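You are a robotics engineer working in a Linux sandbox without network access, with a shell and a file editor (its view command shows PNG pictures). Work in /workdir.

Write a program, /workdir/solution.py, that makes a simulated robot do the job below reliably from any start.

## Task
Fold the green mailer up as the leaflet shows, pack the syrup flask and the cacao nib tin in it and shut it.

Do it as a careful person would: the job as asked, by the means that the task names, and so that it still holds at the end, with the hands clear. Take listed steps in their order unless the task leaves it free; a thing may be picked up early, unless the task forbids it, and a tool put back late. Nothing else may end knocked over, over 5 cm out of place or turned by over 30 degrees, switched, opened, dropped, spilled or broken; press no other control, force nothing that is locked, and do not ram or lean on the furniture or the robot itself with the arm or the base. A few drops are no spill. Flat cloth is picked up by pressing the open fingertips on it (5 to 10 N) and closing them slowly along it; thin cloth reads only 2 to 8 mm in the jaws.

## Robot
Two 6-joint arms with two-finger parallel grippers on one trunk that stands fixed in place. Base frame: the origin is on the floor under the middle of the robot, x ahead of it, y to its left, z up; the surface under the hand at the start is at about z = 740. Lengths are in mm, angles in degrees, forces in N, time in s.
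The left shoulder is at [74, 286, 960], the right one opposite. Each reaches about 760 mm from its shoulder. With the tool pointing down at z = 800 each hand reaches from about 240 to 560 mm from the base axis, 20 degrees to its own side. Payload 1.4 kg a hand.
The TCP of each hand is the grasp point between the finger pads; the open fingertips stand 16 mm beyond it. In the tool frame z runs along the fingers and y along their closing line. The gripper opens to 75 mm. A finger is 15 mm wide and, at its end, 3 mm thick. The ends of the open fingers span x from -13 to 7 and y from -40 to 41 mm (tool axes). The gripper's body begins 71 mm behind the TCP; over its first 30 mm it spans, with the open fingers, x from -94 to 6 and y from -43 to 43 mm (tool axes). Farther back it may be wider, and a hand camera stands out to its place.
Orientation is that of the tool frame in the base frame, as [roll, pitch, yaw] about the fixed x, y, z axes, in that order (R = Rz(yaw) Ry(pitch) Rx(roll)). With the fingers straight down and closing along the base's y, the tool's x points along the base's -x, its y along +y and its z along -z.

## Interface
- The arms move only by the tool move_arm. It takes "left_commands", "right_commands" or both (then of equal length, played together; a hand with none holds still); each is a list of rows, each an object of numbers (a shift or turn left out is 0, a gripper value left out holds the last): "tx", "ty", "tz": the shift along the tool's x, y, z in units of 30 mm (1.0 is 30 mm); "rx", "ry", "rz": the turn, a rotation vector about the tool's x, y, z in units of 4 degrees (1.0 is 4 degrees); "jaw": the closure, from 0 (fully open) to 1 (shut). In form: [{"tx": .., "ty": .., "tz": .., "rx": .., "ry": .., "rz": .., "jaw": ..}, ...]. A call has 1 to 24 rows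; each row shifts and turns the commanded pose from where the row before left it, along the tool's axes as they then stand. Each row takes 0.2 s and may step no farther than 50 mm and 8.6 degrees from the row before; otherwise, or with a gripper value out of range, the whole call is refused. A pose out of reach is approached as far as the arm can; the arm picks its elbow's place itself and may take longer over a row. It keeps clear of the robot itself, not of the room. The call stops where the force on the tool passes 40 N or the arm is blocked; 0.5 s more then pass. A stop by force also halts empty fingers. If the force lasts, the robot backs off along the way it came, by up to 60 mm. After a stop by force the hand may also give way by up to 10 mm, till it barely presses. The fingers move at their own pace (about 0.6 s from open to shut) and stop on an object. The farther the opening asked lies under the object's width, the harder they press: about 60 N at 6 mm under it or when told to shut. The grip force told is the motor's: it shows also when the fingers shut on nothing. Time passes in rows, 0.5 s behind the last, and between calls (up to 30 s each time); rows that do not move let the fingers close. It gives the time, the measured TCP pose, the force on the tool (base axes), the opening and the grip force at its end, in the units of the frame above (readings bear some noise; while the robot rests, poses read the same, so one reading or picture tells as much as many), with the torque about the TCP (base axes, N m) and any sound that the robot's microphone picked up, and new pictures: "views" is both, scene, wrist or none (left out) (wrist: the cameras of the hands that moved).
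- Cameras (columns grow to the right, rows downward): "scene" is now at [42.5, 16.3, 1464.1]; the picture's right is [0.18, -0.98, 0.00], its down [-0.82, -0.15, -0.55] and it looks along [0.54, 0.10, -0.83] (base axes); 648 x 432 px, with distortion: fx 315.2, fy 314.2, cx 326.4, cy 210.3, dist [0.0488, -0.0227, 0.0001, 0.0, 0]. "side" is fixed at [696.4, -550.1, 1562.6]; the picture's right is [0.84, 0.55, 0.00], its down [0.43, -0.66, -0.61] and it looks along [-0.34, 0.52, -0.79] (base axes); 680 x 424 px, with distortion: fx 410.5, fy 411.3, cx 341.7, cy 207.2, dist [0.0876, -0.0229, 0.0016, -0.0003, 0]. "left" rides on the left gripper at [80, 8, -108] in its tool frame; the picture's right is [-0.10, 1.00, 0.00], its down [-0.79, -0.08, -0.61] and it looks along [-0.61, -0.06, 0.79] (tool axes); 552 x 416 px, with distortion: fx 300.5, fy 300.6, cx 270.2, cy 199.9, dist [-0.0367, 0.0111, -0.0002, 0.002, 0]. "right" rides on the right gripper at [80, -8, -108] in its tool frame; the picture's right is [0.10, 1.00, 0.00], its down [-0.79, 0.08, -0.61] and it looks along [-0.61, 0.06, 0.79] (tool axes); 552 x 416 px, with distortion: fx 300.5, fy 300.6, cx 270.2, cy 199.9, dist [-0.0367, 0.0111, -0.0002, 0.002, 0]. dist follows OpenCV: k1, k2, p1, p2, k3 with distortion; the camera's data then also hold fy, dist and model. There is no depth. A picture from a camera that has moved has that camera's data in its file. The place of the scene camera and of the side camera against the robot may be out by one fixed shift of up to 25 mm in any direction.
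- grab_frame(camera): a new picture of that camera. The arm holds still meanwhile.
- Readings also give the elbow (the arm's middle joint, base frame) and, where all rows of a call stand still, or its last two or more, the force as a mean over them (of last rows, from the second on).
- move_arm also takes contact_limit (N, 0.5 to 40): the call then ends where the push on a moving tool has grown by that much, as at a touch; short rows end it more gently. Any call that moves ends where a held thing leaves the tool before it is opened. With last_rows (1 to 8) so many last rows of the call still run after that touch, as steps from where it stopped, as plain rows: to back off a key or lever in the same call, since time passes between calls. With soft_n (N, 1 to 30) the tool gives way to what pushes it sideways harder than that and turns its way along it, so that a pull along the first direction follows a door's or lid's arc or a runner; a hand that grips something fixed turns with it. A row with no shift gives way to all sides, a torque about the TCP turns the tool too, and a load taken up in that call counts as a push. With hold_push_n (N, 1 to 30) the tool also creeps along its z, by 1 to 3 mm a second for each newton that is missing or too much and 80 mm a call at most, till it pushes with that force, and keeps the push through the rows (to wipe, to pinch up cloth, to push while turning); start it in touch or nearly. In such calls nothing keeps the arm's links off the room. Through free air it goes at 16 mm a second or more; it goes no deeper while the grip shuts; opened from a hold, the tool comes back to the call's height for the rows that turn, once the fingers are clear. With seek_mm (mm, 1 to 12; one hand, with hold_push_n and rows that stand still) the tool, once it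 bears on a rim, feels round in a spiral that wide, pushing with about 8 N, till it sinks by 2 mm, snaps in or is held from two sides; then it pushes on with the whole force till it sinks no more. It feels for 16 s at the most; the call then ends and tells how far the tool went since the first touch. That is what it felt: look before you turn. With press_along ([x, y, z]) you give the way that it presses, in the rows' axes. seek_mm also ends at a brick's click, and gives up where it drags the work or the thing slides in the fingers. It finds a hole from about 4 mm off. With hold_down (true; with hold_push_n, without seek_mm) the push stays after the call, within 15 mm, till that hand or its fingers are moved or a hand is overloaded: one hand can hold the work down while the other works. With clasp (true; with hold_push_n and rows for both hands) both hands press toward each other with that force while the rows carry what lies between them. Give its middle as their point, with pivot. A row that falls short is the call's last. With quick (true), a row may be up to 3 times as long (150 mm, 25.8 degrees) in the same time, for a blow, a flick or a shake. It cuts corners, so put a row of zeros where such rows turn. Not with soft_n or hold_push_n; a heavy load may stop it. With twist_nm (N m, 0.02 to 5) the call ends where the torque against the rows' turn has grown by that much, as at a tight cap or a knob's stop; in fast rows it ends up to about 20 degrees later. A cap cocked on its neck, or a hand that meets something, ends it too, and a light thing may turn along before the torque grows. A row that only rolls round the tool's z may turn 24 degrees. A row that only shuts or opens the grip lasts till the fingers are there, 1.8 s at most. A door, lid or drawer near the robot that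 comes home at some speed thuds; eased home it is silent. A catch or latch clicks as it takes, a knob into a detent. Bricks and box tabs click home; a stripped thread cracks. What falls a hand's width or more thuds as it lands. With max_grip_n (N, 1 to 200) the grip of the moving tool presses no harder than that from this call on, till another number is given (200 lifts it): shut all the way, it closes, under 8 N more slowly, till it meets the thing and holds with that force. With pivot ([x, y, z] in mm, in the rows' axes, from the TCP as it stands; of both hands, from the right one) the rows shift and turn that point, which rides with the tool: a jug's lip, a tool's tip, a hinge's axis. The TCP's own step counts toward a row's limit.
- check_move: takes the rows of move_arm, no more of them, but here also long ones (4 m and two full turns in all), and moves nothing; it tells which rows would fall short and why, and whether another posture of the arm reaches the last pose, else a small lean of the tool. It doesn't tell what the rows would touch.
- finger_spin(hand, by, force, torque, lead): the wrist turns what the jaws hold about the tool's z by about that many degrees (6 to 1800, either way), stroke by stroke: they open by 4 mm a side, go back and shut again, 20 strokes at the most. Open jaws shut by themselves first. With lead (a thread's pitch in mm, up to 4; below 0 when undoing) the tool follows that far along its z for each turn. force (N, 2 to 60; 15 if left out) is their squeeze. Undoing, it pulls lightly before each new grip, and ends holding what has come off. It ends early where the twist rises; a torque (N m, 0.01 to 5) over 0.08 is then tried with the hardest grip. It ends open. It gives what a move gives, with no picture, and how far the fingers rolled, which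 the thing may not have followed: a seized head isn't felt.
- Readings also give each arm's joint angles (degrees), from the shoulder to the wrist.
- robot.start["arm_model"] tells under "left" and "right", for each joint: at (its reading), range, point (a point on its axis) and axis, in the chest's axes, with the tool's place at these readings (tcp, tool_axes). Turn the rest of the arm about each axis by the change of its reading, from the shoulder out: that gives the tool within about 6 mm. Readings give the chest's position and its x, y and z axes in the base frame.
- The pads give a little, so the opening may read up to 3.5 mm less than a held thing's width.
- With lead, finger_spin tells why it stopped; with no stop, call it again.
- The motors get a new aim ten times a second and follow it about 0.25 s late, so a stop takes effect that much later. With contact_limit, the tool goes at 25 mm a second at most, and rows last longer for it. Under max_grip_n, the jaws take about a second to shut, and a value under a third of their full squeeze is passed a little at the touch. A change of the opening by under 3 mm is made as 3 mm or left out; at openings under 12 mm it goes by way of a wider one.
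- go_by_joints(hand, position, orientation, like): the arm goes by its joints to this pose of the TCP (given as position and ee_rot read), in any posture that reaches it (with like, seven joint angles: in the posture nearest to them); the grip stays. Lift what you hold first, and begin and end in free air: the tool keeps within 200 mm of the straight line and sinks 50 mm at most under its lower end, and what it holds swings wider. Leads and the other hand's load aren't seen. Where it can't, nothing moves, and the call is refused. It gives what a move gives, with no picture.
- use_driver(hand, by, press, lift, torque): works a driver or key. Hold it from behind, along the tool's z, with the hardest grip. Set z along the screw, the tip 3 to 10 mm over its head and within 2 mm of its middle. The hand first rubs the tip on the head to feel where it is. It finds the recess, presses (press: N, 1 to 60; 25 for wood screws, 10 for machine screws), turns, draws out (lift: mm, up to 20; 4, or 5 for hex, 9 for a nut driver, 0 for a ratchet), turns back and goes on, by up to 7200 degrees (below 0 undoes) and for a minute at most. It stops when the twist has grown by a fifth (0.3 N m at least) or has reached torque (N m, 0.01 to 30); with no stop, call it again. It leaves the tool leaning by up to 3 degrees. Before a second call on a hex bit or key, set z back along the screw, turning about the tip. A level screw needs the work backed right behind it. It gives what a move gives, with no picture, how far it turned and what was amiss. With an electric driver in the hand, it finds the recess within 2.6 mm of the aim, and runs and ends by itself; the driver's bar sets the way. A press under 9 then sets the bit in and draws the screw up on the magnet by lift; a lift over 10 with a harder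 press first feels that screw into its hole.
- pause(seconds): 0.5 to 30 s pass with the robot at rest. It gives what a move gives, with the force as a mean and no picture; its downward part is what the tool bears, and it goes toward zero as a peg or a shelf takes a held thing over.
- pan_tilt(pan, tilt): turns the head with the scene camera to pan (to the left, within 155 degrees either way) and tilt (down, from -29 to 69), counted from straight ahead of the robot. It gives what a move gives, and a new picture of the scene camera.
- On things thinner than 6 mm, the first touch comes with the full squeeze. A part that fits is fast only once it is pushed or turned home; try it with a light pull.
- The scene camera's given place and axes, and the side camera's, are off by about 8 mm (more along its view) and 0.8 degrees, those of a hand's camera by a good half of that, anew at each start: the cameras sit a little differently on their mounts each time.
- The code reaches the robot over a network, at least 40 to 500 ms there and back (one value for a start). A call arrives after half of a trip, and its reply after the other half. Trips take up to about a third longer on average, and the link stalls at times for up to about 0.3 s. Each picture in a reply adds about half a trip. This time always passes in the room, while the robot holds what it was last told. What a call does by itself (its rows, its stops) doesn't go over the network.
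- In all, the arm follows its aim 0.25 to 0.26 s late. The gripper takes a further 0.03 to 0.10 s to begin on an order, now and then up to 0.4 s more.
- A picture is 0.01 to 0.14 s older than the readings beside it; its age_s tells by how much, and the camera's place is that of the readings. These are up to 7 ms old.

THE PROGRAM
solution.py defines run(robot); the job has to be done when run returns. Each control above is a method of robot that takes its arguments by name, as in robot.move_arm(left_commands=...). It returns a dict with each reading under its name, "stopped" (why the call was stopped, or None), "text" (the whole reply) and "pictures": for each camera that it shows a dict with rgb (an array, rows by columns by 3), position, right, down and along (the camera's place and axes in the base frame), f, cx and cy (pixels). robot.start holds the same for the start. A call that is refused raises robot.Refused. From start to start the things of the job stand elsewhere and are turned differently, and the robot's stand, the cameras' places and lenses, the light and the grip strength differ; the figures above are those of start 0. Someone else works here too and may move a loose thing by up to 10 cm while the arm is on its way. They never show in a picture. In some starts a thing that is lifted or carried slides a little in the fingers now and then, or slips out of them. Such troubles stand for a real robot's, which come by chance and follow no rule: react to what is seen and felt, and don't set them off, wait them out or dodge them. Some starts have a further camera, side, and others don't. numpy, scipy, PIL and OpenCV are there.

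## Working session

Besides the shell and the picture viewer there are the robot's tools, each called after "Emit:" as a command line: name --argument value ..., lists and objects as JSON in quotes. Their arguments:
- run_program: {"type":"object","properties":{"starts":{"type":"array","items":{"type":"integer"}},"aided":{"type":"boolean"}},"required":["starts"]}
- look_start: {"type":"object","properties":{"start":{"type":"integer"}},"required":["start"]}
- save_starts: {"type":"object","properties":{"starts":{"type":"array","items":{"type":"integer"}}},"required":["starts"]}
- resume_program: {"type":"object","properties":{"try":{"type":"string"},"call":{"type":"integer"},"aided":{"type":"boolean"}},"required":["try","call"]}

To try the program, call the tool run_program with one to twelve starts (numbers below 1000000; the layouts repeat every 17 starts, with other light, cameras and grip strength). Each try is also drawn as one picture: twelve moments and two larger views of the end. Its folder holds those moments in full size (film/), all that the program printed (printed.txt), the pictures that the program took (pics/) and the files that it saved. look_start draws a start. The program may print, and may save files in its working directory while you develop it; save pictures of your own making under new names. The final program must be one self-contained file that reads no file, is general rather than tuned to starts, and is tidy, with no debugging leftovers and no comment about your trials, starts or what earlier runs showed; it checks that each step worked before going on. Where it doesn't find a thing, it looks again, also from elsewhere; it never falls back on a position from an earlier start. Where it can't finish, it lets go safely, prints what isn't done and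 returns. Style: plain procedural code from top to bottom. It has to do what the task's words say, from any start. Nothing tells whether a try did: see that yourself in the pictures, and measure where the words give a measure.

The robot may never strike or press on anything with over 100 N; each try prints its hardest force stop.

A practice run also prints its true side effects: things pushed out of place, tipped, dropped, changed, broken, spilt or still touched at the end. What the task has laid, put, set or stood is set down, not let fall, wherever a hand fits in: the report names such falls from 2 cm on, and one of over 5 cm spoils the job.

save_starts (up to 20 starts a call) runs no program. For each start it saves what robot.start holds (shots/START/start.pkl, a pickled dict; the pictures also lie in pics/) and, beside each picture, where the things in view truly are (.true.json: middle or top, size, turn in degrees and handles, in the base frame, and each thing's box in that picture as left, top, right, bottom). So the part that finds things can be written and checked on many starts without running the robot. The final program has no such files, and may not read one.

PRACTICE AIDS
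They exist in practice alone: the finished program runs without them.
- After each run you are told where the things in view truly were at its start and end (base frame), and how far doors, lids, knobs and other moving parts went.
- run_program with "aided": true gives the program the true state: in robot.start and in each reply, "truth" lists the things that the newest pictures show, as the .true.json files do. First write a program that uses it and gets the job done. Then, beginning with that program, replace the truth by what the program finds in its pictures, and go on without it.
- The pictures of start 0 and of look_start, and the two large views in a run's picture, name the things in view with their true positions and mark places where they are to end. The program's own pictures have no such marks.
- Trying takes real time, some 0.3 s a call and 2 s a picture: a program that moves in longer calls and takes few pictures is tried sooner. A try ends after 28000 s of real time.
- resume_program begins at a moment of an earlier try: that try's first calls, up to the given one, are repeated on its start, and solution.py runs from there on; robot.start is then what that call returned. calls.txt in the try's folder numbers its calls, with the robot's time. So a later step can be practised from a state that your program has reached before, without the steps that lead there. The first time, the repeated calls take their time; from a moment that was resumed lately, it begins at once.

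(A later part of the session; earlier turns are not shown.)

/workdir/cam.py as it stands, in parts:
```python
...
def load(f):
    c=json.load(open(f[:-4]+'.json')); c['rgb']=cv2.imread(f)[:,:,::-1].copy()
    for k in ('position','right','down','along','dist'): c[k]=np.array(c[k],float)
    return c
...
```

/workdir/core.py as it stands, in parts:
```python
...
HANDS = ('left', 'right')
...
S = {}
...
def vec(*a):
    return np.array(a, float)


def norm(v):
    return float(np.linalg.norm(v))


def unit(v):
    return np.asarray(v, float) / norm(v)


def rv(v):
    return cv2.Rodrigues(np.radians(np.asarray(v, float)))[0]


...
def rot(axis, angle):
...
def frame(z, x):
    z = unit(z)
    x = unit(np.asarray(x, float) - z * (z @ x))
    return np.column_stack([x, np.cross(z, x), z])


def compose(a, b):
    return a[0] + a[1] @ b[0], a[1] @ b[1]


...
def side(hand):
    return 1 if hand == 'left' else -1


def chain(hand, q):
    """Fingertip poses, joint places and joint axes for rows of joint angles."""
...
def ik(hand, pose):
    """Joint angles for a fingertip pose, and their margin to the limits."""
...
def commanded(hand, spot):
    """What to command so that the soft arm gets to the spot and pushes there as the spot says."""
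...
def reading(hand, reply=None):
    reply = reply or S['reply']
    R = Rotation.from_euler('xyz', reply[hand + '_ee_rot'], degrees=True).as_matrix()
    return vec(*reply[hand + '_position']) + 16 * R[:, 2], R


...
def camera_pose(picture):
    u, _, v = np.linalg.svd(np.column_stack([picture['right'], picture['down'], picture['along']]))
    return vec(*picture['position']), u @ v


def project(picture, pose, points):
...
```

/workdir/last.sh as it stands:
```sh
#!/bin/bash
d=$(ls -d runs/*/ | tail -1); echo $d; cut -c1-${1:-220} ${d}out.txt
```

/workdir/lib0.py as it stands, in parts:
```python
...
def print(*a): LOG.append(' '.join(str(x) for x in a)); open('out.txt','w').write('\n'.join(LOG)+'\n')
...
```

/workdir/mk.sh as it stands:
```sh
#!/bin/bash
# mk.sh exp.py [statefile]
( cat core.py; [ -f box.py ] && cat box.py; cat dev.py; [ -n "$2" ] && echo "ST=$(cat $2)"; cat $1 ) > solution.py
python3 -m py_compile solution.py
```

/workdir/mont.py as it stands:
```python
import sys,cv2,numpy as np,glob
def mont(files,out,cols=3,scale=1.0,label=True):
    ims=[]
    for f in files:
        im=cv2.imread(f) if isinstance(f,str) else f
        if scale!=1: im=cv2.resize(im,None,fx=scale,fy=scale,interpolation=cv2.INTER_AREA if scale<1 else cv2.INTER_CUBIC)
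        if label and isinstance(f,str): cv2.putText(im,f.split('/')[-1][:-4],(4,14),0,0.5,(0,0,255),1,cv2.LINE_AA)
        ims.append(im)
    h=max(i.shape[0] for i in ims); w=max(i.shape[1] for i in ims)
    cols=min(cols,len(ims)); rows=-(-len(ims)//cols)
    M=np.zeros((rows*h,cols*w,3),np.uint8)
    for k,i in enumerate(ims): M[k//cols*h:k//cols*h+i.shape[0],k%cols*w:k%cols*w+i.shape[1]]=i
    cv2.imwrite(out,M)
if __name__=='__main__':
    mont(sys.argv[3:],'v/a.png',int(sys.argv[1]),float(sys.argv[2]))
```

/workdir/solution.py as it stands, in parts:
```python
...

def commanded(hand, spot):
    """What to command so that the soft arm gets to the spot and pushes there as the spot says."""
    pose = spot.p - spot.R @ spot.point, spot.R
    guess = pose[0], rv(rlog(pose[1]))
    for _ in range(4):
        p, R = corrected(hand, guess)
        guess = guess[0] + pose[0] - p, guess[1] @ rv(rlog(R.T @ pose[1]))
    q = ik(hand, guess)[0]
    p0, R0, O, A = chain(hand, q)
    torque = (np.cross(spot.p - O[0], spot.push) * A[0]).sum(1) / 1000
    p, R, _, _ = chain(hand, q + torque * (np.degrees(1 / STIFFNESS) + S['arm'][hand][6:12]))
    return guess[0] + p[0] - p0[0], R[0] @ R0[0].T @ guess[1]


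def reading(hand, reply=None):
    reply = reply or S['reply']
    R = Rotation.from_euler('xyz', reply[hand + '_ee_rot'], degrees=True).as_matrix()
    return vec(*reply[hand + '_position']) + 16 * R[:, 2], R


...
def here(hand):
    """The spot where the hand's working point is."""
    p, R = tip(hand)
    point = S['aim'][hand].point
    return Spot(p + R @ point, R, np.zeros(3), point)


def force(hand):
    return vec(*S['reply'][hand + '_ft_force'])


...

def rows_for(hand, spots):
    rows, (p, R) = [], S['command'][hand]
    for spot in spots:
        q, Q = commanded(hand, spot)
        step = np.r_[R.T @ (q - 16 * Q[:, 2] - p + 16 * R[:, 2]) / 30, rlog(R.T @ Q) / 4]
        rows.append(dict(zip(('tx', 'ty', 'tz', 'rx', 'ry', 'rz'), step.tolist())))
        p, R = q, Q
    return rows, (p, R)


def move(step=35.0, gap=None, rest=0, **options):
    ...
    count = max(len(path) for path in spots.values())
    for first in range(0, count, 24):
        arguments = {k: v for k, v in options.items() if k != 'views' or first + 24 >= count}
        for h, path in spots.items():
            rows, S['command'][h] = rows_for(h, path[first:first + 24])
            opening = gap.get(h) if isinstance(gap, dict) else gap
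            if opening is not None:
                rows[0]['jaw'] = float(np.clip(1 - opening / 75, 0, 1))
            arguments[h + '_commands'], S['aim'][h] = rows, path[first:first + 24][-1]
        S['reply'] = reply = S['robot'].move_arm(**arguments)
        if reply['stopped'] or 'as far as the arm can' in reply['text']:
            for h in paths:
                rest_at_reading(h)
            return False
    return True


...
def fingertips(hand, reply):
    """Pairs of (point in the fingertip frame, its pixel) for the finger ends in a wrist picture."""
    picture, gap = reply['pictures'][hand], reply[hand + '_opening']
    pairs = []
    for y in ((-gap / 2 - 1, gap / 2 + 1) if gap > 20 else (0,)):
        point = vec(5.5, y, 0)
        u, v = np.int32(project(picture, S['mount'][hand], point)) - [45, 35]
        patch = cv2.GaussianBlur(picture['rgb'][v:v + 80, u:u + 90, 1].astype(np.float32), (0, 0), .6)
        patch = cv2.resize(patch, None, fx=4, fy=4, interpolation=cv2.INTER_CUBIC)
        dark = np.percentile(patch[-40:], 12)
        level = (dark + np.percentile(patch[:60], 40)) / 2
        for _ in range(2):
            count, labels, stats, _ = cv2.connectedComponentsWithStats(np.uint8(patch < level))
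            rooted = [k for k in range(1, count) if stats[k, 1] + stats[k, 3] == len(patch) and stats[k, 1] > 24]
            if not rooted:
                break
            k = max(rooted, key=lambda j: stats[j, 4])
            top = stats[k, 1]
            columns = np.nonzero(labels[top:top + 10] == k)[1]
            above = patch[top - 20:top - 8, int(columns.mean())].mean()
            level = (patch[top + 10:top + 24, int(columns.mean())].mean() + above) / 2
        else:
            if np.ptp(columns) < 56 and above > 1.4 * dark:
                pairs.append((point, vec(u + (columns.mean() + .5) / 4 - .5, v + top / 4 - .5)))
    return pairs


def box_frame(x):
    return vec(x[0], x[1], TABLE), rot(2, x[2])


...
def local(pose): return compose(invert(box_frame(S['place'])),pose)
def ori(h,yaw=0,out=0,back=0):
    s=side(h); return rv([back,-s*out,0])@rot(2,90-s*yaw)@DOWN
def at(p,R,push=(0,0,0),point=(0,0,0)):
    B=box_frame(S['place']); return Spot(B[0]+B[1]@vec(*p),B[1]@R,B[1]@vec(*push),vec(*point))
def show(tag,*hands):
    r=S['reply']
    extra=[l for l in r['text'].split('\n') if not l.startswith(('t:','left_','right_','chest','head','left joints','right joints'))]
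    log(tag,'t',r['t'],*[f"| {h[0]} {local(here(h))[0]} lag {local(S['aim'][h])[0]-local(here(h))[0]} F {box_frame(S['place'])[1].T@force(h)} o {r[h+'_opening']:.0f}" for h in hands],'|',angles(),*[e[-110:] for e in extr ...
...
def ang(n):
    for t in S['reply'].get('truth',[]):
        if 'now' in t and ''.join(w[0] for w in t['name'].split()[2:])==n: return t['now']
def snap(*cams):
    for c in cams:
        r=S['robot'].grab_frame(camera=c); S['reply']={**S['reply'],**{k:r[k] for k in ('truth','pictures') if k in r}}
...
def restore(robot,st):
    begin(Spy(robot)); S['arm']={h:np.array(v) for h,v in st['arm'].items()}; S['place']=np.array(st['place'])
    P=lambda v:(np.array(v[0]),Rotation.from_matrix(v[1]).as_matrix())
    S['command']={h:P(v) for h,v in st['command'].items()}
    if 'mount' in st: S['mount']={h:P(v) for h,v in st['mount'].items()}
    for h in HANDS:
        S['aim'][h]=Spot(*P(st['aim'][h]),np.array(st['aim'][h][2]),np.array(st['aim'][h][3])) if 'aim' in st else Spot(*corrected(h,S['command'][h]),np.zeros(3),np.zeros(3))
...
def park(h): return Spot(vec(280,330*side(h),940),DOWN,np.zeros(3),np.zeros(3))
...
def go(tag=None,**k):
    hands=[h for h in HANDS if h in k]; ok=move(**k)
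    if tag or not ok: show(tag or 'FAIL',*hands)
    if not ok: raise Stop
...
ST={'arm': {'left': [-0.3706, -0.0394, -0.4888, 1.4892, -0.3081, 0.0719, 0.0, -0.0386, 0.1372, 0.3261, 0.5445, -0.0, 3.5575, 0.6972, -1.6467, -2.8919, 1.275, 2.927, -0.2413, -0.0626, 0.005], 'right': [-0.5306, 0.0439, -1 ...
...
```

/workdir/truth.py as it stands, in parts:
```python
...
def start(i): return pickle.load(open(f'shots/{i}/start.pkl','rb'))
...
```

View /workdir/v/a.png

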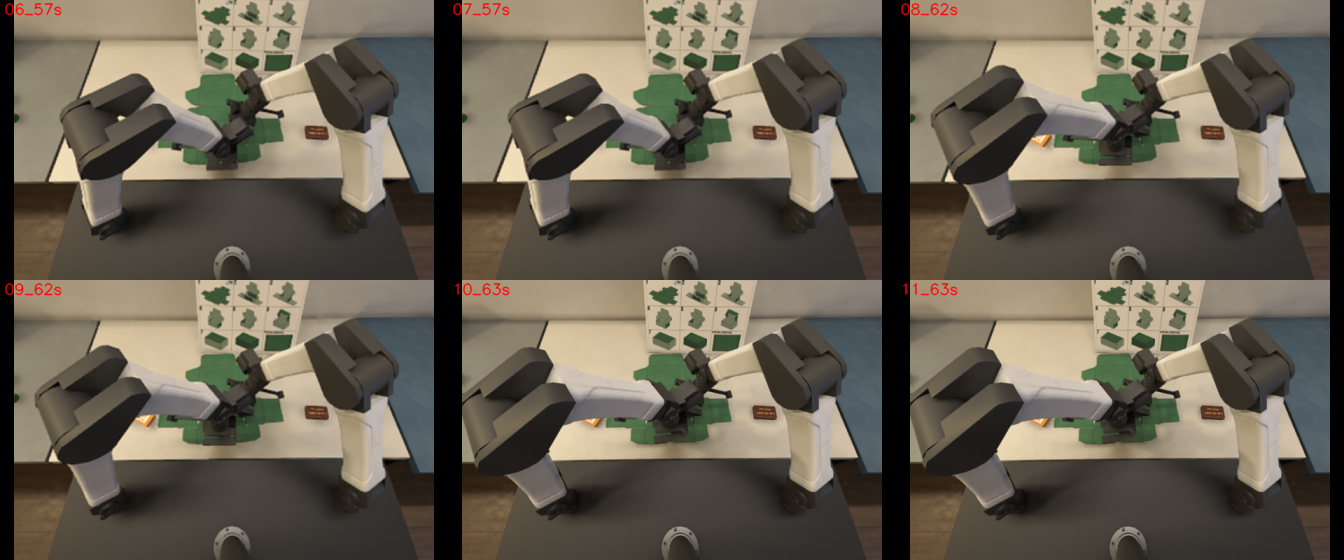

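```bash
cd /workdir && cat > model.py <<'EOF'
"""offline geometry: convex pieces of hands, arms, box; distances; rendering"""
import numpy as np, cv2, itertools
from scipy.spatial import ConvexHull
from core import *
def cuboid(x,y,z): return np.array(list(itertools.product(x,y,z)),float)
def cyl(a,b,r,n=10):
    a,b=np.array(a,float),np.array(b,float); d=unit(b-a); F=frame(d,vec(1,.3,.2) if abs(d[0])<.8 else vec(0,1,.2))
    c=[r*(np.cos(t)*F[:,0]+np.sin(t)*F[:,1]) for t in np.arange(n)*2*np.pi/n]
    return np.vstack([a+c,b+c])
SECT=[(0,-5,3),(20,-23,5.5),(35,-37,10),(55,-62,19),(70,-90,27),(84,-92,27)]
def hand_parts(h,gap):
    P={}
    for s in (1,-1):
        for k in range(len(SECT)-1):
            P['f%+d.%d'%(s,k)]=np.vstack([cuboid((x,6),(s*gap/2,s*(gap/2+t)),(-d,)) for d,x,t in SECT[k:k+2]])
    P['body']=cuboid((-94,6),(-48,48),(-84,-117))
    P['motor']=cyl((-44,0,-117),(-44,0,-182),31)
    y=8*side(h)
    P['cam']=cuboid((-14,14),(-14,14),(-14,14))@rot(1,-38).T+[86,y,-134]
    P['rod']=cyl((-20,y*.3,-150),(80,y,-140),6,6)
    return P
def arm_parts(h,pose,gap):
    out={k:v@pose[1].T+pose[0] for k,v in hand_parts(h,gap).items()}
    q=ik(h,pose)[0]; p,R,O,A=chain(h,q); O=O[0]; A=A[0]
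    out['j5']=cyl(O[4]-A[4]*35,O[4]+A[4]*55,31)
    out['j4']=cyl(O[3]-A[3]*38,O[3]+A[3]*38,33)
    out['l45']=cyl(O[3],O[4],30)
    d=unit(O[3]-O[2]); n=np.cross(A[2],d)
    e=O[2]+ (O[3]-O[2]) - 245*unit(rv(A[2]*13.76)@d)
    out['fore']=cyl(e+40*unit(O[3]-e),O[3],32)
    out['elbow']=cyl(O[2]-A[2]*50,O[2]+A[2]*50,45)
    out['upper']=cyl(O[1],O[2],38)
    return out
PLATE=cuboid((-200,160),(-420,420),(853,893))
def gjk(A,B):
    """distance between convex hulls of point sets (0 if they overlap)"""
    from scipy.optimize import nnls
    v=A.mean(0)-B.mean(0); W=[]
    for it in range(40):
        w=A[np.argmin(A@v)]-B[np.argmax(B@v)]
        if W and v@v-v@w<1e-3*np.sqrt(v@v)+1e-9: break
        W.append(w); M=np.array(W).T
        lam=nnls(np.vstack([M,np.full(len(W),1e4)]),np.r_[0,0,0,1e4])[0]; lam/=lam.sum()
        v=M@lam; W=[x for x,l in zip(W,lam) if l>1e-9]
        if v@v<1e-3: return 0.
    return norm(v)
def depth(A,B):
    D=(A[:,None]-B[None]).reshape(-1,3)
    try: return float(ConvexHull(D).equations[:,3].max())
    except Exception: return 0.
def clearance(P,Q,cap=60):
    """(signed distance, names) of the nearest pair"""
    cs=lambda D:[(k,v,v.mean(0),np.linalg.norm(v-v.mean(0),axis=1).max()) for k,v in D.items()]
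    pairs=sorted([(norm(c-d)-r-s,k,l,v,w) for k,v,c,r in cs(P) for l,w,d,s in cs(Q)],key=lambda t:t[0])
    best=(cap,'','')
    for lb,k,l,v,w in pairs:
        if lb>max(best[0],0): break
        g=gjk(v,w)
        if g==0: g=depth(v,w)
        if g<best[0]: best=(round(g,1),k,l)
    return best
# panels: parent, hinge point, outward direction, polygon (flat coordinates)
PAN={'base':(None,None,None,[(-93.2,-56.5),(93.2,-56.5),(93.2,56.5),(-93.2,56.5)]),
 'fw':('base',(0,-56.5),(0,-1),[(-90,-124.6),(90,-124.6),(90,-56.5),(-90,-56.5)]),
 'bw':('base',(0,56.5),(0,1),[(-90,56.5),(90,56.5),(90,125.6),(-90,125.6)]),
 'l':('bw',(0,125.6),(0,1),[(-83,125.6),(83,125.6),(83,235.3),(-83,235.3)]),
 'tf':('l',(0,235.3),(0,1),[(-77.7,235.3),(77.7,235.3),(77.7,279),(75.5,288),(69,295),(60,297.3),(-60,297.3),(-69,295),(-75.5,288),(-77.7,279)])}
for n,s in (('r',1),('l',-1)):
    m=lambda L:[(s*x,y) for x,y in L]
    PAN[n+'ow']=('base',(s*93.2,0),(s,0),m([(93.2,-57.2),(162.3,-57.2),(162.3,57.2),(93.2,57.2)]))
    PAN[n+'wt']=(n+'ow',(s*162.3,0),(s,0),m([(162.3,-53.2),(169,-53.2),(169,53.2),(162.3,53.2)]))
    PAN[n+'iw']=(n+'wt',(s*169,0),(s,0),m([(169,-53.2),(235.7,-50.8),(235.7,50.8),(169,53.2)]))
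    PAN[n+'fe']=('fw',(s*90,0),(s,0),m([(90,-122.5),(120,-121),(143,-108),(143,-62),(140,-58.8),(90,-58.8)]))
    PAN[n+'be']=('bw',(s*90,0),(s,0),m([(90,122.5),(120,121),(143,108),(143,62),(140,58.8),(90,58.8)]))
    PAN[n+'lw']=('l',(s*82,0),(s,0),m([(82,127),(100,131.7),(112.5,138.3),(125,148.7),(135,161),(142.5,174),(142.5,207.5),(82,229)]))
def panel_poses(A):
    T={}
    for k,(par,c,u,poly) in PAN.items():
        if par is None: T[k]=(np.zeros(3),np.eye(3)); continue
        c=vec(*c,1.4); R=rv(np.cross(vec(*u,0),[0,0,1])*A.get(k,0)); T[k]=compose(T[par],(c-R@c,R))
    return T
def box_parts(A,B=(np.zeros(3),np.eye(3))):
    out={}
    for k,T in panel_poses(A).items():
        T=compose(B,T); out[k]=np.array([(x,y,z) for x,y in PAN[k][3] for z in (0,2.8)])@T[1].T+T[0]
    return out
def render(groups,eye,look,size=(520,420),f=900,base=None,proj=None):
    """groups: list of (dict of point sets, colour); z-buffered"""
    eye=np.array(eye,float); z=unit(np.array(look,float)-eye); x=unit(np.cross(z,[0,1e-3,1])); R=np.column_stack([x,np.cross(z,x),z])
    img=np.full((size[1],size[0],3),235,np.uint8); zb=np.zeros(size[::-1])
    for D,col in groups:
        for P in D.values():
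            H=ConvexHull(P); Y=(P-eye)@R
            if Y[:,2].min()<20: continue
            uv=Y[:,:2]/Y[:,2:]*f+np.array(size)/2
            for s,e in zip(H.simplices,H.equations):
                if e[:3]@eye+e[3]<=0: continue
                a,b=np.clip(uv[s].min(0).astype(int),0,size),np.clip(uv[s].max(0).astype(int)+2,0,size)
                if (b<=a).any(): continue
                m=np.zeros((b-a)[::-1],np.uint8); cv2.fillConvexPoly(m,np.int32((uv[s]-a)*16),1,8,4)
                v,u=np.nonzero(m); u=u+a[0]; v=v+a[1]
                d=np.c_[(u-size[0]/2)/f,(v-size[1]/2)/f,np.ones(len(u))]@(R.T@e[:3])/-(e[:3]@eye+e[3]); d=np.clip(d,1/Y[s,2].max(),1/Y[s,2].min())
                ok=d>zb[v,u]; zb[v[ok],u[ok]]=d[ok]
                img[v[ok],u[ok]]=np.array(col)*(.55+.45*(e[:3]@unit([-.4,.3,.85])))
    return img
def wire(img,pic,cam,D,col,k=1):
    for P in D.values():
        if ((P-cam[0])@cam[1][:,2]).min()<20: continue
        uv=project(pic,cam,P); cv2.polylines(img,[cv2.convexHull(np.int32((uv+.5)*k))],True,col,1,cv2.LINE_AA)
EOF
cat cam.py | head -20; cat > t.py <<'EOF'
from model import *
import pickle
from cam import load
ims=[]
for i in (0,1):
    st=pickle.load(open(f'shots/{i}/start.pkl','rb')); S['reply']=st
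    for c in ('side','scene'):
        pic=st['pictures'][c]; im=cv2.resize(pic['rgb'][...,::-1],None,fx=2,fy=2,interpolation=cv2.INTER_CUBIC)
        im=np.uint8(255*(im/255)**.6)
        for h in HANDS: wire(im,pic,camera_pose(pic),arm_parts(h,reading(h),75),(0,255,255),2)
        wire(im,pic,camera_pose(pic),{'p':PLATE},(0,0,255),2)
        ims.append(im[:840,:1290])
cv2.imwrite('v/a.png',np.vstack(ims[:2]))
EOF
python3 t.py
```

```text
import json,cv2,numpy as np
def load(f):
    c=json.load(open(f[:-4]+'.json')); c['rgb']=cv2.imread(f)[:,:,::-1].copy()
    for k in ('position','right','down','along','dist'): c[k]=np.array(c[k],float)
    return c
def campose(c):
    R=np.column_stack([c['right'],c['down'],c['along']]); u,_,v=np.linalg.svd(R); return np.array(c['position'],float),u@v
def project(c,X,pose=None):
    p,R=pose or campose(c); Y=(np.asarray(X,float)-p)@R
    x=Y[...,0]/Y[...,2]; y=Y[...,1]/Y[...,2]; k1,k2,p1,p2,k3=c['dist']; r=np.minimum(x*x+y*y,2.5)
    g=1+k1*r+k2*r*r+k3*r**3
    return np.stack([c['f']*(x*g+2*p1*x*y+p2*(r+2*x*x))+c['cx'],c['fy']*(y*g+p1*(r+2*y*y)+2*p2*x*y)+c['cy']],-1)
def rect(c,T,x0,x1,y0,y1,s,pose=None,z=0):
    X,Y=np.meshgrid(np.arange(x0,x1,1/s),np.arange(y1,y0,-1/s))
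    W=T[0]+np.stack([X,Y,X*0+z],-1)@T[1].T
    uv=project(c,W,pose).astype(np.float32)
    return cv2.remap(c['rgb'],uv[...,0],uv[...,1],cv2.INTER_CUBIC)[:,:,::-1].copy()
```

View /workdir/v/a.png

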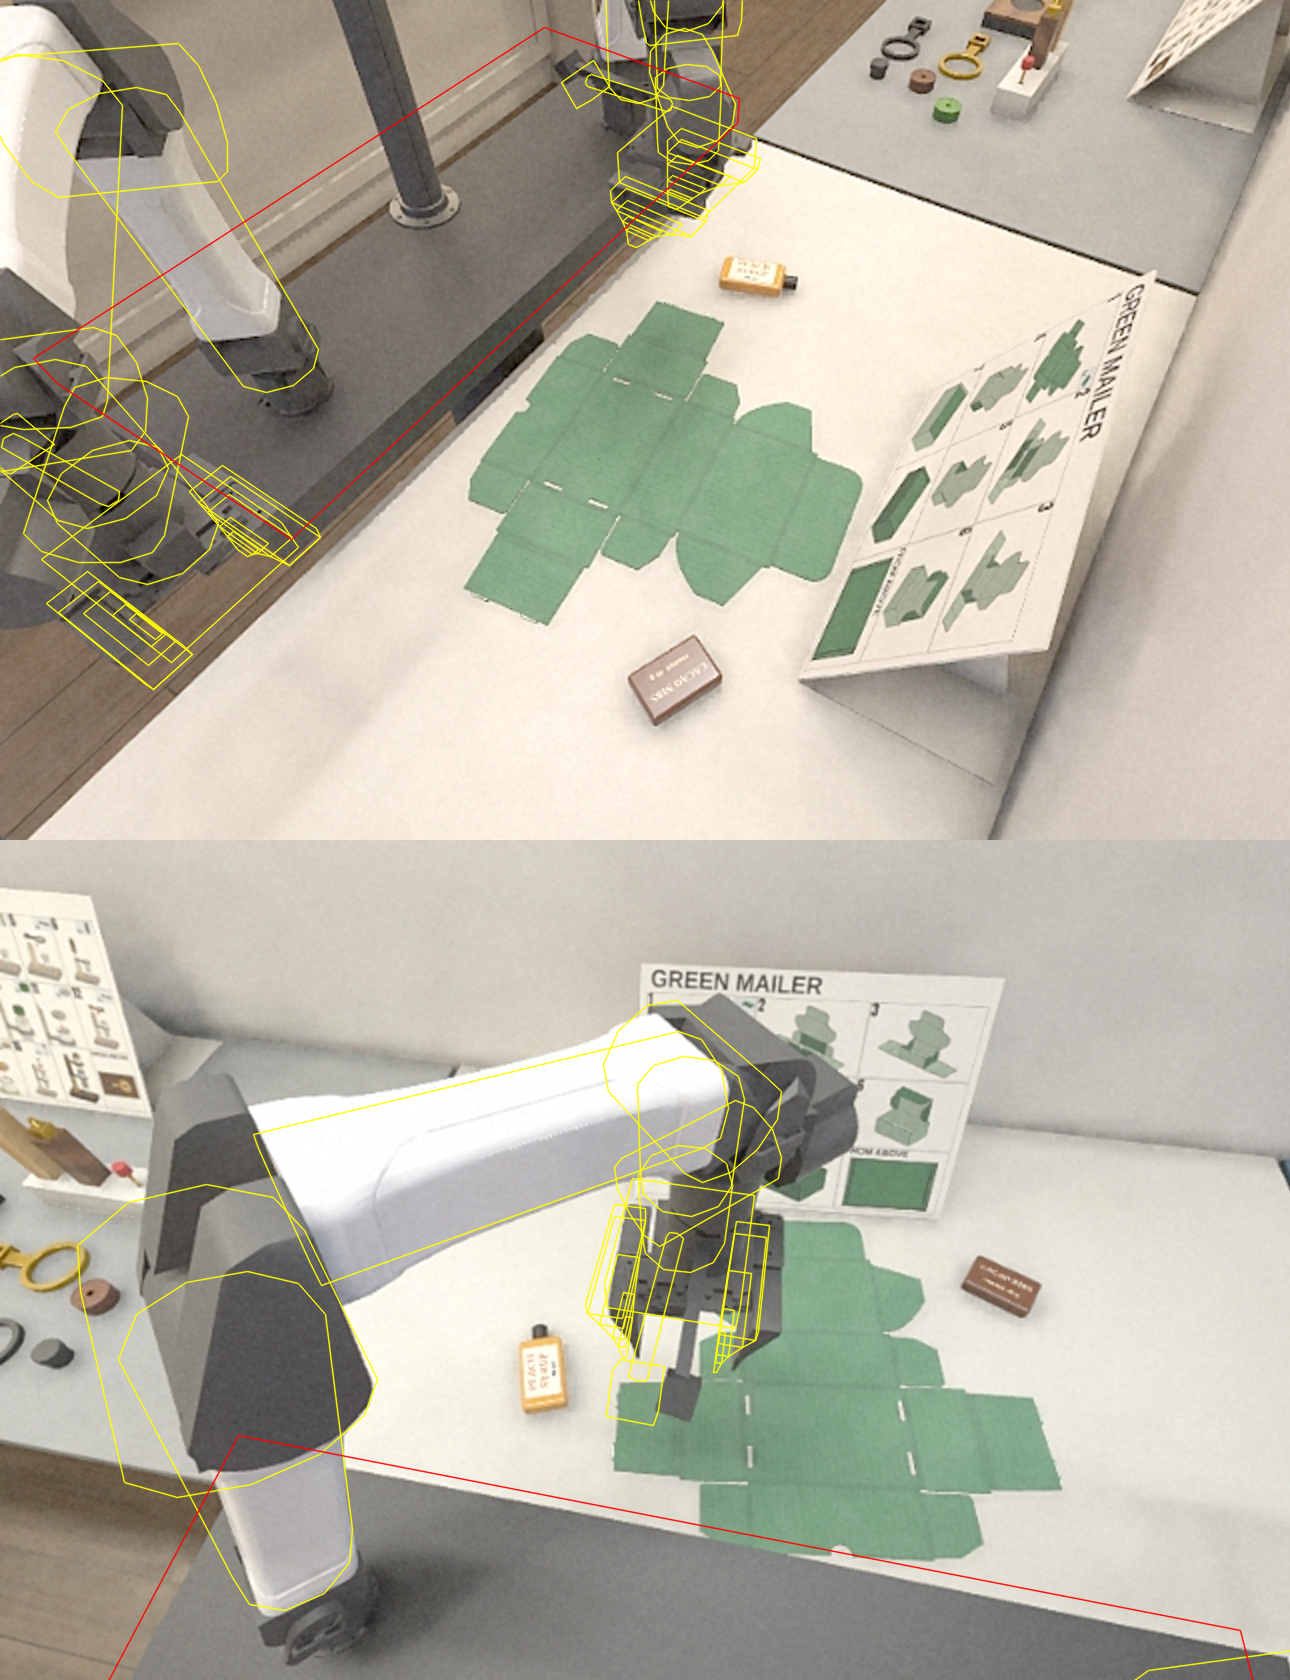

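```bash
cd /workdir && sed -i "s/out\['j5'\]=cyl(O\[4\]-A\[4\]\*35,O\[4\]+A\[4\]\*55,31)/out['j5']=cyl(O[4]-A[4]*side(h)*32,O[4]+A[4]*side(h)*88,31); out['l45b']=cyl(O[3],O[4]+A[4]*side(h)*60,30)/" model.py && cat > dry.py <<'EOF'
"""python3 dry.py [frames]: run solution.py against a kinematic stand-in and report clearances"""
import sys,os,numpy as np,cv2,pickle
import model
from model import *
from mont import mont
G={'__name__':'dry'}; src=open('solution.py').read(); os.makedirs('drydir',exist_ok=True); st0=pickle.load(open('shots/1/start.pkl','rb')); os.chdir('drydir')
exec(compile(src,'solution.py','exec'),G); SS=G['S']; G['DRY']=True
want=[int(a) for a in sys.argv[1].split(',')] if len(sys.argv)>1 and sys.argv[1] else []
pend={}; gaps={h:0 for h in HANDS}; now={}; cmd={}; frames=[]; N=[0]
rf=G['rows_for']
def rows_for(h,spots): pend[h]=spots; return rf(h,spots)
G['rows_for']=rows_for; G['show']=lambda tag,*h: print('    ^',tag); G['log']=lambda *a: print('   ',*a); G['ang']=lambda n: SS.get('fold',{}).get(n,45); G['snap']=lambda *a:None
class Fake:
    start=st0; t=0
    def reply(s):
        r=dict(st0,stopped=None,text='',t=round(s.t,1))
        for h in now:
            p,R=G['commanded'](h,now[h]._replace(push=np.zeros(3))); r[h+'_position']=list(p-16*R[:,2]); r[h+'_ee_rot']=list(Rotation.from_matrix(R).as_euler('xyz',degrees=True)); r[h+'_opening']=gaps[h]; r[h+'_ft_force']=list(-now[h].push)
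        return r
    def pause(s,**k): s.t+=k['seconds']; return s.reply()
    def __getattr__(s,n): return lambda **k: s.reply()
    def move_arm(s,**k):
        hs=[h for h in HANDS if h+'_commands' in k]; n=len(k[hs[0]+'_commands']); s.t+=.2*n+.8; N[0]+=1
        for h in HANDS: now.setdefault(h,SS['aim'][h])
        for h in hs:
            for r in k[h+'_commands']:
                assert np.hypot(np.hypot(r['tx'],r['ty']),r['tz'])*30<=50 and np.hypot(np.hypot(r['rx'],r['ry']),r['rz'])*4<=8.6,r
                if 'jaw' in r: gaps[h]=75*(1-r['jaw'])
        w={}; B=G['box_frame'](SS['place']); A1=SS.get('fold',{}); A0=SS.get('fold0',A1)
        def note(key,v):
            if key not in w or v[0]<w[key][0]: w[key]=v
        for i in sorted(set(range(n-1,-1,-1 if n<8 else -2))):
            for h in hs: now[h]=pend[h][i]
            act={h:arm_parts(h,(now[h].p-now[h].R@now[h].point,now[h].R),gaps[h]) for h in HANDS}
            cp={h:G['commanded'](h,now[h]) for h in HANDS}; com={h:arm_parts(h,cp[h],gaps[h]) for h in HANDS}
            box=box_parts(A1,B)
            note('hands',clearance(act['left'],act['right'],40)+(i,)); note('cmd',clearance(com['left'],com['right'],30)+(i,))
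            for h in hs:
                q,m=ik(h,cp[h]); note('ik',(round(m),h[0],np.int32(q),i))
                note('plate',clearance({k:v for k,v in com[h].items() if k not in('upper',)},{'':PLATE},40)+(h[0],i))
                big={k:v for k,v in act[h].items() if not k.endswith('.0')}
                note('table',min((round(v[:,2].min()-740,1),k,h[0],i) for k,v in big.items()))
                if i==n-1 or not SS.get('moving'): note('box',clearance(big,box,15)+(h[0],i))
        lim=dict(hands=40,cmd=30,ik=12,plate=40,table=8,box=15)
        print(N[0],'t%.0f'%s.t,''.join(h[0] for h in hs),n,*['| %s %s'%(k,' '.join(str(x) for x in v)) for k,v in w.items() if v[0]<lim[k]])
        if N[0] in want:
            g=[(act['left'],(200,140,90)),(act['right'],(90,140,220)),(box,(90,190,90)),({'':PLATE},(120,120,120))]; L=B[0]+[0,0,70]
            for e in ((-700,0,330),(-80,-750,200),(-60,0,900)):
                im=render(g[:3] if e[0]<-500 else g,L+e,L,(440,360),750); cv2.putText(im,str(N[0]),(4,16),0,.6,(0,0,0)); frames.append(im)
        return s.reply()
G['run'](Fake()); os.chdir('..')
if frames: mont(frames,'v/a.png',3)
EOF
time python3 dry.py 5,8
```

```text
1 t4 lr 14 | hands -3.2 f+1.4 f+1.4 13 | cmd -6.0 f+1.3 f+1.3 13 | plate 32.1 f-1.4  l 13
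2 t7 lr 12 | hands -3.3 f+1.3 f+1.3 1 | cmd -15.7 f+1.3 f+1.4 5 | plate 33.3 f-1.4  l 1
    ^ hold
3 t8 l 2 | hands -3.2 f+1.4 f+1.4 0 | cmd 9.6 f+1.4 body 0 | plate 36.0 j5  l 0
    ^ down
4 t9 l 3 | hands -14.2 f+1.4 f+1.4 2 | cmd 9.8 f+1.4 body 0
    ^ near
5 t11 lr 2 | hands -13.7 f+1.4 f+1.4 0 | cmd 4.3 f-1.3 f+1.4 1
    ^ edge
6 t12 l 5 | hands -13.7 f+1.4 f+1.4 4 | cmd 4.6 f-1.3 f+1.4 0
    ^ 6
7 t14 l 6 | hands -15.0 f+1.3 f+1.4 2 | cmd 9.4 f-1.3 body 0
    ^ 20
8 t16 l 6 | hands -9.0 f+1.4 body 2 | cmd 17.6 f-1.3 body 0
    ^ 50
9 t18 lr 2 | hands -4.1 f+1.3 body 0 | cmd 20.3 j5 j4 0
    ^ unload
10 t19 l 3 | hands 2.2 f+1.3 body 0
    ^ off
11 t20 l 3 | plate 10.6 body  l 2
12 t23 l 9 | hands 36.3 body f+1.4 8 | plate -1.2 body  l 4
13 t25 l 6 | hands 22.4 f+1.3 f+1.4 5 | plate 21.1 j5  l 0
    ^ 70
14 t27 l 5 | hands 26.0 f+1.3 f+1.4 0 | plate 14.3 j5  l 4
    ^   back
15 t29 l 8 | hands 13.7 f+1.3 f+1.4 7 | plate 29.8 j5  l 1
    ^ 90
16 t31 l 4 | hands 16.0 f+1.3 f+1.4 0 | plate 29.2 j5  l 3
    ^   back
17 t33 l 8 | hands 5.1 f+1.3 body 7
    ^ 110
18 t35 l 4 | hands 9.3 f+1.3 f+1.4 0
    ^   back
19 t37 l 8 | hands -2.5 f-1.3 f+1.4 7 | cmd 29.2 f-1.4 body 5
    ^ 130
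20 t39 l 4 | hands 1.4 f+1.3 body 0 | cmd 29.7 f-1.4 body 0
    ^   back
    ^ wait
real	0m9.657s
user	0m8.124s
sys	0m0.111s
```

View /workdir/v/a.png

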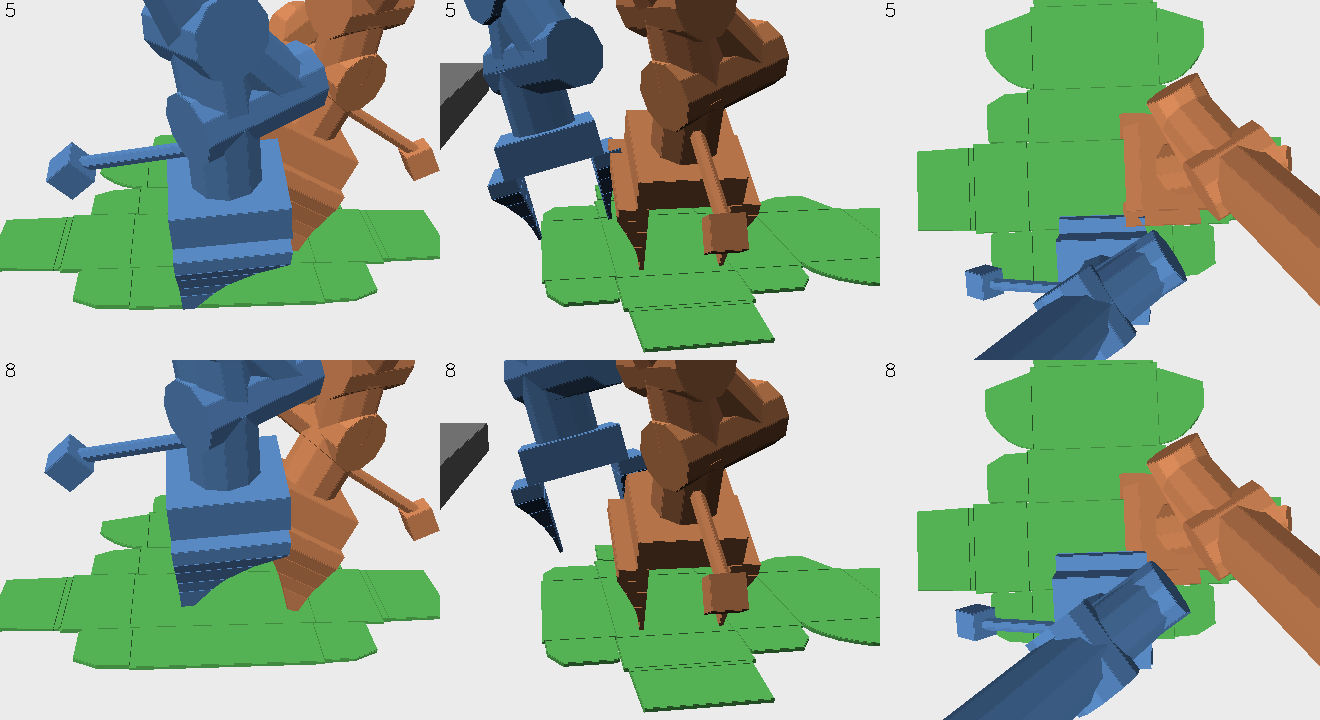

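```bash
cd /workdir
cat > e1.py <<'EOF'
def main(robot):
    restore(robot,ST); snap('scene')
    h='left'; R=ori(h,90,10,18); off=vec(0,0,0); x=-20
    Rr=ori('right',90,35,0); H=lambda z,F=(0,0,0): at((10,22,z),Rr,F)
    def P(r,a,z=0,N=0,T=0):
        u=vec(0,-np.cos(np.radians(a)),np.sin(np.radians(a))); t=vec(0,u[2],-u[1])
        return at(vec(x,-56.5,z)+r*u,R,-N*u+T*t,off)
    go(left=P(76,0,50),right=H(50),gap=dict(left=0,right=50))
    go('hold',right=[H(5),H(5,(0,0,-20))],left=[P(76,0,10),P(76,0,2)],step=15)
    go('down',left=P(76,0,2,0,-1.5))
    z0=local(here(h))[0][2]
    go('near',left=P(70,0,z0,1,-.3),step=4)
    go('edge',left=P(70,0,z0,6,0),right=H(5,(0,-4,-20)))
    go('6',left=[P(70,a,z0,6,t) for a,t in ((0,1),(3,1.5),(6,1.5))],step=3)
    go('20',left=[P(70,a,z0,6,2) for a in (10,15,20)],step=4)
    go('45',left=[P(70,a,z0,5,2) for a in range(25,50,5)],step=6)
    go('unload',left=P(70,45,z0,0,0),right=H(5,(0,0,-20)))
    go('off',left=P(90,40,4),step=10)
    if ang('fw')>10:
        go(left=[P(76,8),P(50,15)],step=10)
        for a in (70,90,115):
            go(str(a),left=P(48,a,0,0,2),step=8)
            go('  back',left=P(52,a-55,0),step=15)
        go(left=P(52,60,80))
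    go('free',left=park('left'),right=[H(5),H(100)],gap=dict(right=0))
    h='right'; R=ori(h,0,25,0); Rl=ori('left',90,25,0); H=lambda z,F=(0,0,0): at((20,10,z),Rl,F)
    def P(r,a,z=0,N=0,T=0):
        u=vec(np.cos(np.radians(a)),0,np.sin(np.radians(a))); t=vec(-u[2],0,u[0])
        return at(vec(93.2,0,z)+r*u,R,-N*u+T*t,off)
    go(right=P(152,0,60),left=H(110),gap=dict(left=40))
    go('hold',left=[H(5),H(5,(0,0,-15))],right=[P(152,0,8),P(152,0,1,0,-1.5)],step=20)
    z0=local(here(h))[0][2]
    go('edge',right=[P(144,0,z0,1,-.3),P(144,0,z0,3.5,0)],step=4)
    go('10',right=[P(144,a,z0,3.5,.5) for a in (0,5,10)],step=5)
    go('25',right=[P(143,a,z0,3,.7) for a in (15,20,25)],step=8)
    go('45',right=[P(142,a,z0,2.5,.7) for a in (30,35,40,45)],step=10)
    go('off',right=P(175,40,z0),step=15)
    S['reply']=robot.pause(seconds=2); show('wait'); snap('side')
EOF
./mk.sh e1.py runs/008_start1/cal.state; python3 dry.py | grep -v '\^'
```

```text
1 t4 lr 15 | plate -1.9 body  l 14
2 t7 lr 13 | plate -5.6 j5  l 12
3 t8 l 1 | plate -7.6 j5  l 0
4 t9 l 2 | plate -4.9 j5  l 0
5 t11 lr 2 | cmd -1.7 f+1.1 f+1.4 1 | plate 3.0 j5  l 0
6 t12 l 5 | cmd -2.5 f+1.1 f+1.4 0 | plate 8.8 j5  l 0
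7 t14 l 6 | cmd 1.5 f-1.1 f+1.4 0 | plate 16.3 j5  l 0
8 t17 l 10 | cmd 9.9 f+1.1 body 1 | plate 27.5 body  l 1
9 t18 lr 2 | cmd 19.8 f+1.0 body 0 | plate 24.9 body  l 1
10 t20 l 3 | plate 5.9 body  l 2
11 t22 l 9 | cmd 21.0 f+1.1 f+1.3 8 | plate -0.3 body  l 4
12 t24 l 6 | hands 27.8 body f+1.4 5 | cmd 4.7 body j4 5 | plate 28.8 j5  l 0
13 t26 l 5 | hands 31.5 body f+1.4 0 | cmd 5.0 f+1.2 body 0 | plate 19.5 j5  l 4
14 t29 l 8 | hands 11.5 body body 7 | cmd -4.0 body j4 7 | plate 35.5 j5  l 1
15 t30 l 5 | hands 19.9 body body 0 | cmd 2.1 body j4 0 | plate 31.7 body  l 4
16 t33 l 9 | hands -8.9 body body 8 | cmd -5.7 body j4 8 | plate 39.3 body  l 0
17 t35 l 4 | hands 2.7 body body 0 | cmd -2.2 body j4 0
18 t36 l 3 | hands 28.5 body j4 2 | cmd 16.1 body j4 1
19 t40 lr 16
20 t43 lr 13
21 t46 lr 10
22 t48 r 4
23 t50 r 7
24 t52 r 6
25 t54 r 8
26 t56 r 3
```

```bash
cd /workdir && python3 - <<'EOF'
s=open('e1.py').read()
s=s.replace("R=ori(h,90,10,18); off=vec(0,0,0); x=-20","R=ori(h,90,18,14); off=vec(0,0,0); x=-25")
s=s.replace("at((10,22,z),Rr,F)","at((25,24,z),Rr,F)")
s=s.replace("        go(left=[P(76,8),P(50,15)],step=10)\n","        go(left=[P(74,8),P(50,15)],step=10); R=ori(h,90,30,14); x=-45\n")
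open('e1.py','w').write(s)
EOF
./mk.sh e1.py runs/008_start1/cal.state; python3 dry.py | grep -v '\^' | head -19
```

```text
1 t4 lr 15 | plate 4.8 body  l 14
2 t7 lr 13 | plate 2.3 j5  l 12
3 t8 l 1 | plate 0.3 j5  l 0
4 t9 l 2 | plate 4.5 j5  l 0
5 t11 lr 2 | cmd 17.5 f+1.2 body 1 | plate 14.1 j5  l 0
6 t12 l 5 | cmd 16.4 f+1.2 body 0 | plate 21.0 j5  l 0
7 t14 l 6 | cmd 19.6 f-1.1 body 0 | plate 27.6 j5  l 0
8 t17 l 10 | cmd 28.4 f-1.0 body 1 | plate 35.7 body  l 1
9 t18 lr 2 | plate 31.6 body  l 1
10 t20 l 3 | plate 12.7 body  l 2
11 t22 l 9 | plate 8.0 body  l 4
12 t25 l 7 | hands 38.1 body body 5 | plate 37.6 j5  l 0
13 t26 l 5 | plate 24.0 j5  l 4
14 t29 l 8 | hands 30.8 f+1.3 f+1.4 7
15 t31 l 5 | hands 35.1 body body 0 | plate 35.4 body  l 4
16 t33 l 9 | hands 15.2 f+1.3 f+1.4 8
17 t35 l 4 | hands 22.3 f+1.3 f+1.4 0
18 t36 l 3
19 t40 lr 17
```

```bash
cd /workdir && cat > t.py <<'EOF'
from model import *
import core
exec(open('dev.py').read())
st=eval(open('runs/008_start1/cal.state').read()); S['arm']={h:np.array(v) for h,v in st['arm'].items()}; S['place']=np.array(st['place'])
for name,p,o,off,gap in [('015 lim',(-38.5,-135.5,12.3),(90,15,20),0,0),('015 lim2',(-35,-137,21),(90,15,20),0,0),('016 lim',(-35,-174,0),(90,10,16),37.5,75),('012 ok',(-25,-137,2),(90,0,20),0,0),('012 lim',(-23,-135,22.4),(45,0,15),0,0),('012 lim',(-25,-139,23.6),(60,25,0),0,0)]:
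    R=ori('left',*o); off=vec(0,off,0); off=-off if (R@off)[1]>0 else off
    c=commanded('left',at(p,R,point=off)); P=arm_parts('left',c,gap); P.pop('upper')
    print(name,sorted([clearance({k:v},{'':PLATE},99)[:2] for k,v in P.items()])[:4])
EOF
python3 t.py
```

```text
015 lim [(-9.5, 'body'), (-6.2, 'motor'), (-3.6, 'j5'), (16.4, 'cam')]
015 lim2 [(-10.7, 'body'), (-4.1, 'motor'), (5.1, 'j5'), (15.2, 'cam')]
016 lim [(-4.2, 'body'), (2.1, 'motor'), (3.6, 'j5'), (20.0, 'f-1.4')]
012 ok [(-12.7, 'j5'), (-10.6, 'motor'), (12.4, 'cam'), (13.8, 'body')]
012 lim [(-36.9, 'cam'), (-15.0, 'rod'), (12.4, 'body'), (38.4, 'f-1.4')]
012 lim [(11.4, 'cam'), (28.3, 'body'), (30.3, 'rod'), (48.2, 'f-1.4')]
```

Emit:
resume_program --try "runs/008_start1" --call 16 --aided true

```text
start 1: the program ran to its end; ended at 55 s after 6 calls; force stops 0; side effects: kit box is still touched; picture: runs/018_start1/film.png
truly, at the start (base frame, mm): green mailer middle [377.0, 31.0, 741.0], turned -87.0 degrees; syrup flask middle [363.0, 335.0, 751.0], turned 62.0 degrees; green mailer inside top [381.0, 31.0, 743.0], turned -87.0 degrees; cacao nib tin middle [369.0, -333.0, 750.0], turned 85.0 degrees; green mailer left outer wall middle [370.0, 159.0, 741.0], turned to -0.0 degrees (shut 90.0, open 0.0); green mailer left wall top middle [368.0, 197.0, 741.0], turned to 0.0 degrees (shut 90.0, open 0.0); green mailer right front ear middle [294.0, -89.0, 741.0], turned to -0.0 degrees (shut 90.0, open 0.0); green mailer left inner wall middle [366.0, 234.0, 741.0], turned to 0.0 degrees (shut 90.0, open 0.0); green mailer right outer wall middle [384.0, -97.0, 741.0], turned to -0.0 degrees (shut 90.0, open 0.0); green mailer right wall top middle [386.0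, -134.0, 741.0], turned to 0.0 degrees (shut 90.0, open 0.0); green mailer left front ear middle [281.0, 141.0, 741.0], turned to -0.0 degrees (shut 90.0, open 0.0); green mailer right inner wall middle [388.0, -172.0, 741.0], turned to 0.0 degrees (shut 90.0, open 0.0); green mailer left back ear middle [460.0, 151.0, 741.0], turned to 0.0 degrees (shut 90.0, open 0.0); green mailer front wall middle [287.0, 26.0, 741.0], turned to 0.0 degrees (shut 90.0, open 0.0); green mailer right back ear middle [473.0, -79.0, 741.0], turned to 0.0 degrees (shut 90.0, open 0.0); green mailer back wall middle [468.0, 36.0, 741.0], turned to -0.0 degrees (shut 90.0, open 0.0)
truly, at the end (base frame, mm): green mailer middle [378.0, 32.0, 742.0], turned -87.0 degrees; syrup flask middle [363.0, 335.0, 751.0], turned 62.0 degrees; green mailer inside top [382.0, 32.0, 743.0], turned -87.0 degrees; cacao nib tin middle [369.0, -333.0, 750.0], turned 85.0 degrees; green mailer front wall middle [287.0, 27.0, 742.0], turned to 0.0 degrees (shut 90.0, open 0.0); green mailer back wall middle [469.0, 37.0, 742.0], turned to -0.0 degrees (shut 90.0, open 0.0); green mailer left front ear middle [282.0, 142.0, 742.0], turned to -0.0 degrees (shut 90.0, open 0.0); green mailer right outer wall middle [385.0, -96.0, 742.0], turned to 0.0 degrees (shut 90.0, open 0.0); green mailer right back ear middle [473.0, -78.0, 742.0], turned to 0.0 degrees (shut 90.0, open 0.0); green mailer right wall top middle [387.0, -134.0, 742.0], turned to -0.0 degrees (shut 90.0, open 0.0); green mailer right front ear middle [294.0, -88.0, 742.0], turned to 0.0 degrees (shut 90.0, open 0.0); green mailer lid middle [558.0, 42.0, 741.0], turned to 0.0 degrees (shut 90.0, open 0.0); green mailer left back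 ear middle [461.0, 152.0, 742.0], turned to 0.0 degrees (shut 90.0, open 0.0); green mailer left outer wall middle [371.0, 160.0, 742.0], turned to -0.0 degrees (shut 90.0, open 0.0); green mailer right lid wing middle [564.0, -65.0, 742.0], turned to 0.0 degrees (shut 90.0, open 0.0); green mailer right inner wall middle [389.0, -171.0, 742.0], turned to -0.0 degrees (shut 90.0, open 0.0)
truly, parts that move: green mailer left outer wall turns from 90 (shut) to 0 (open) degrees: -0 at the start, -0 to -0 on the way, -0 at the end; green mailer left wall top turns from 90 (shut) to 0 (open) degrees: 0 at the start, 0 to 0 on the way, 0 at the end; green mailer right front ear turns from 90 (shut) to 0 (open) degrees: -0 at the start, -0 to -0 on the way, 0 at the end; green mailer left inner wall turns from 90 (shut) to 0 (open) degrees: 0 at the start, 0 to 0 on the way, 0 at the end; green mailer right outer wall turns from 90 (shut) to 0 (open) degrees: -0 at the start, -0 to -0 on the way, 0 at the end; green mailer right wall top turns from 90 (shut) to 0 (open) degrees: 0 at the start, 0 to 0 on the way, -0 at the end; green mailer left front ear turns from 90 (shut) to 0 (open) degrees: -0 at the start, -0 to -0 on the way, -0 at the end; green mailer right inner wall turns from 90 (shut) to 0 (open) degrees: 0 at the start, 0 to 0 on the way, -0 at the end
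```

```bash
cd /workdir; ./last.sh 300
```

```text
runs/018_start1/
hold t 51.2 | l [ -23.5 -132.2    3.8] lag [-1.5 -0.3 -1.8] F [-0.9 -0.7  2.6] o 0 | r [20.  29.   8.8] lag [ 5.  -5.  -3.8] F [ 0.1  2.3 20.6] o 50 | box(377,31,741,-87,t0)
down t 52.2 | l [ -23.2 -132.6    3.8] lag [-1.8  0.1 -1.8] F [-0.4  0.3  4.3] o 0 | box(377,31,741,-87,t0)
near t 53.4 | l [ -26.3 -127.6    3.8] lag [1.3 1.1 0.1] F [-0.8 -1.   0.5] o 0 | box(377,31,741,-87,t0)
edge t 55.1 | l [ -25.9 -128.9    3.7] lag [0. 0. 0.] F [ 0.4 -1.   2.6] o 0 | r [21.7 29.9  9.6] lag [0. 0. 0.] F [-0.5  0.6  0.1] o 50 | box(378,32,742,-87,t0) stops so far: 1 ow 2 (right hand): the arm was blocked (hand on something outside); the commanded pose is now the measured one
stopped
```

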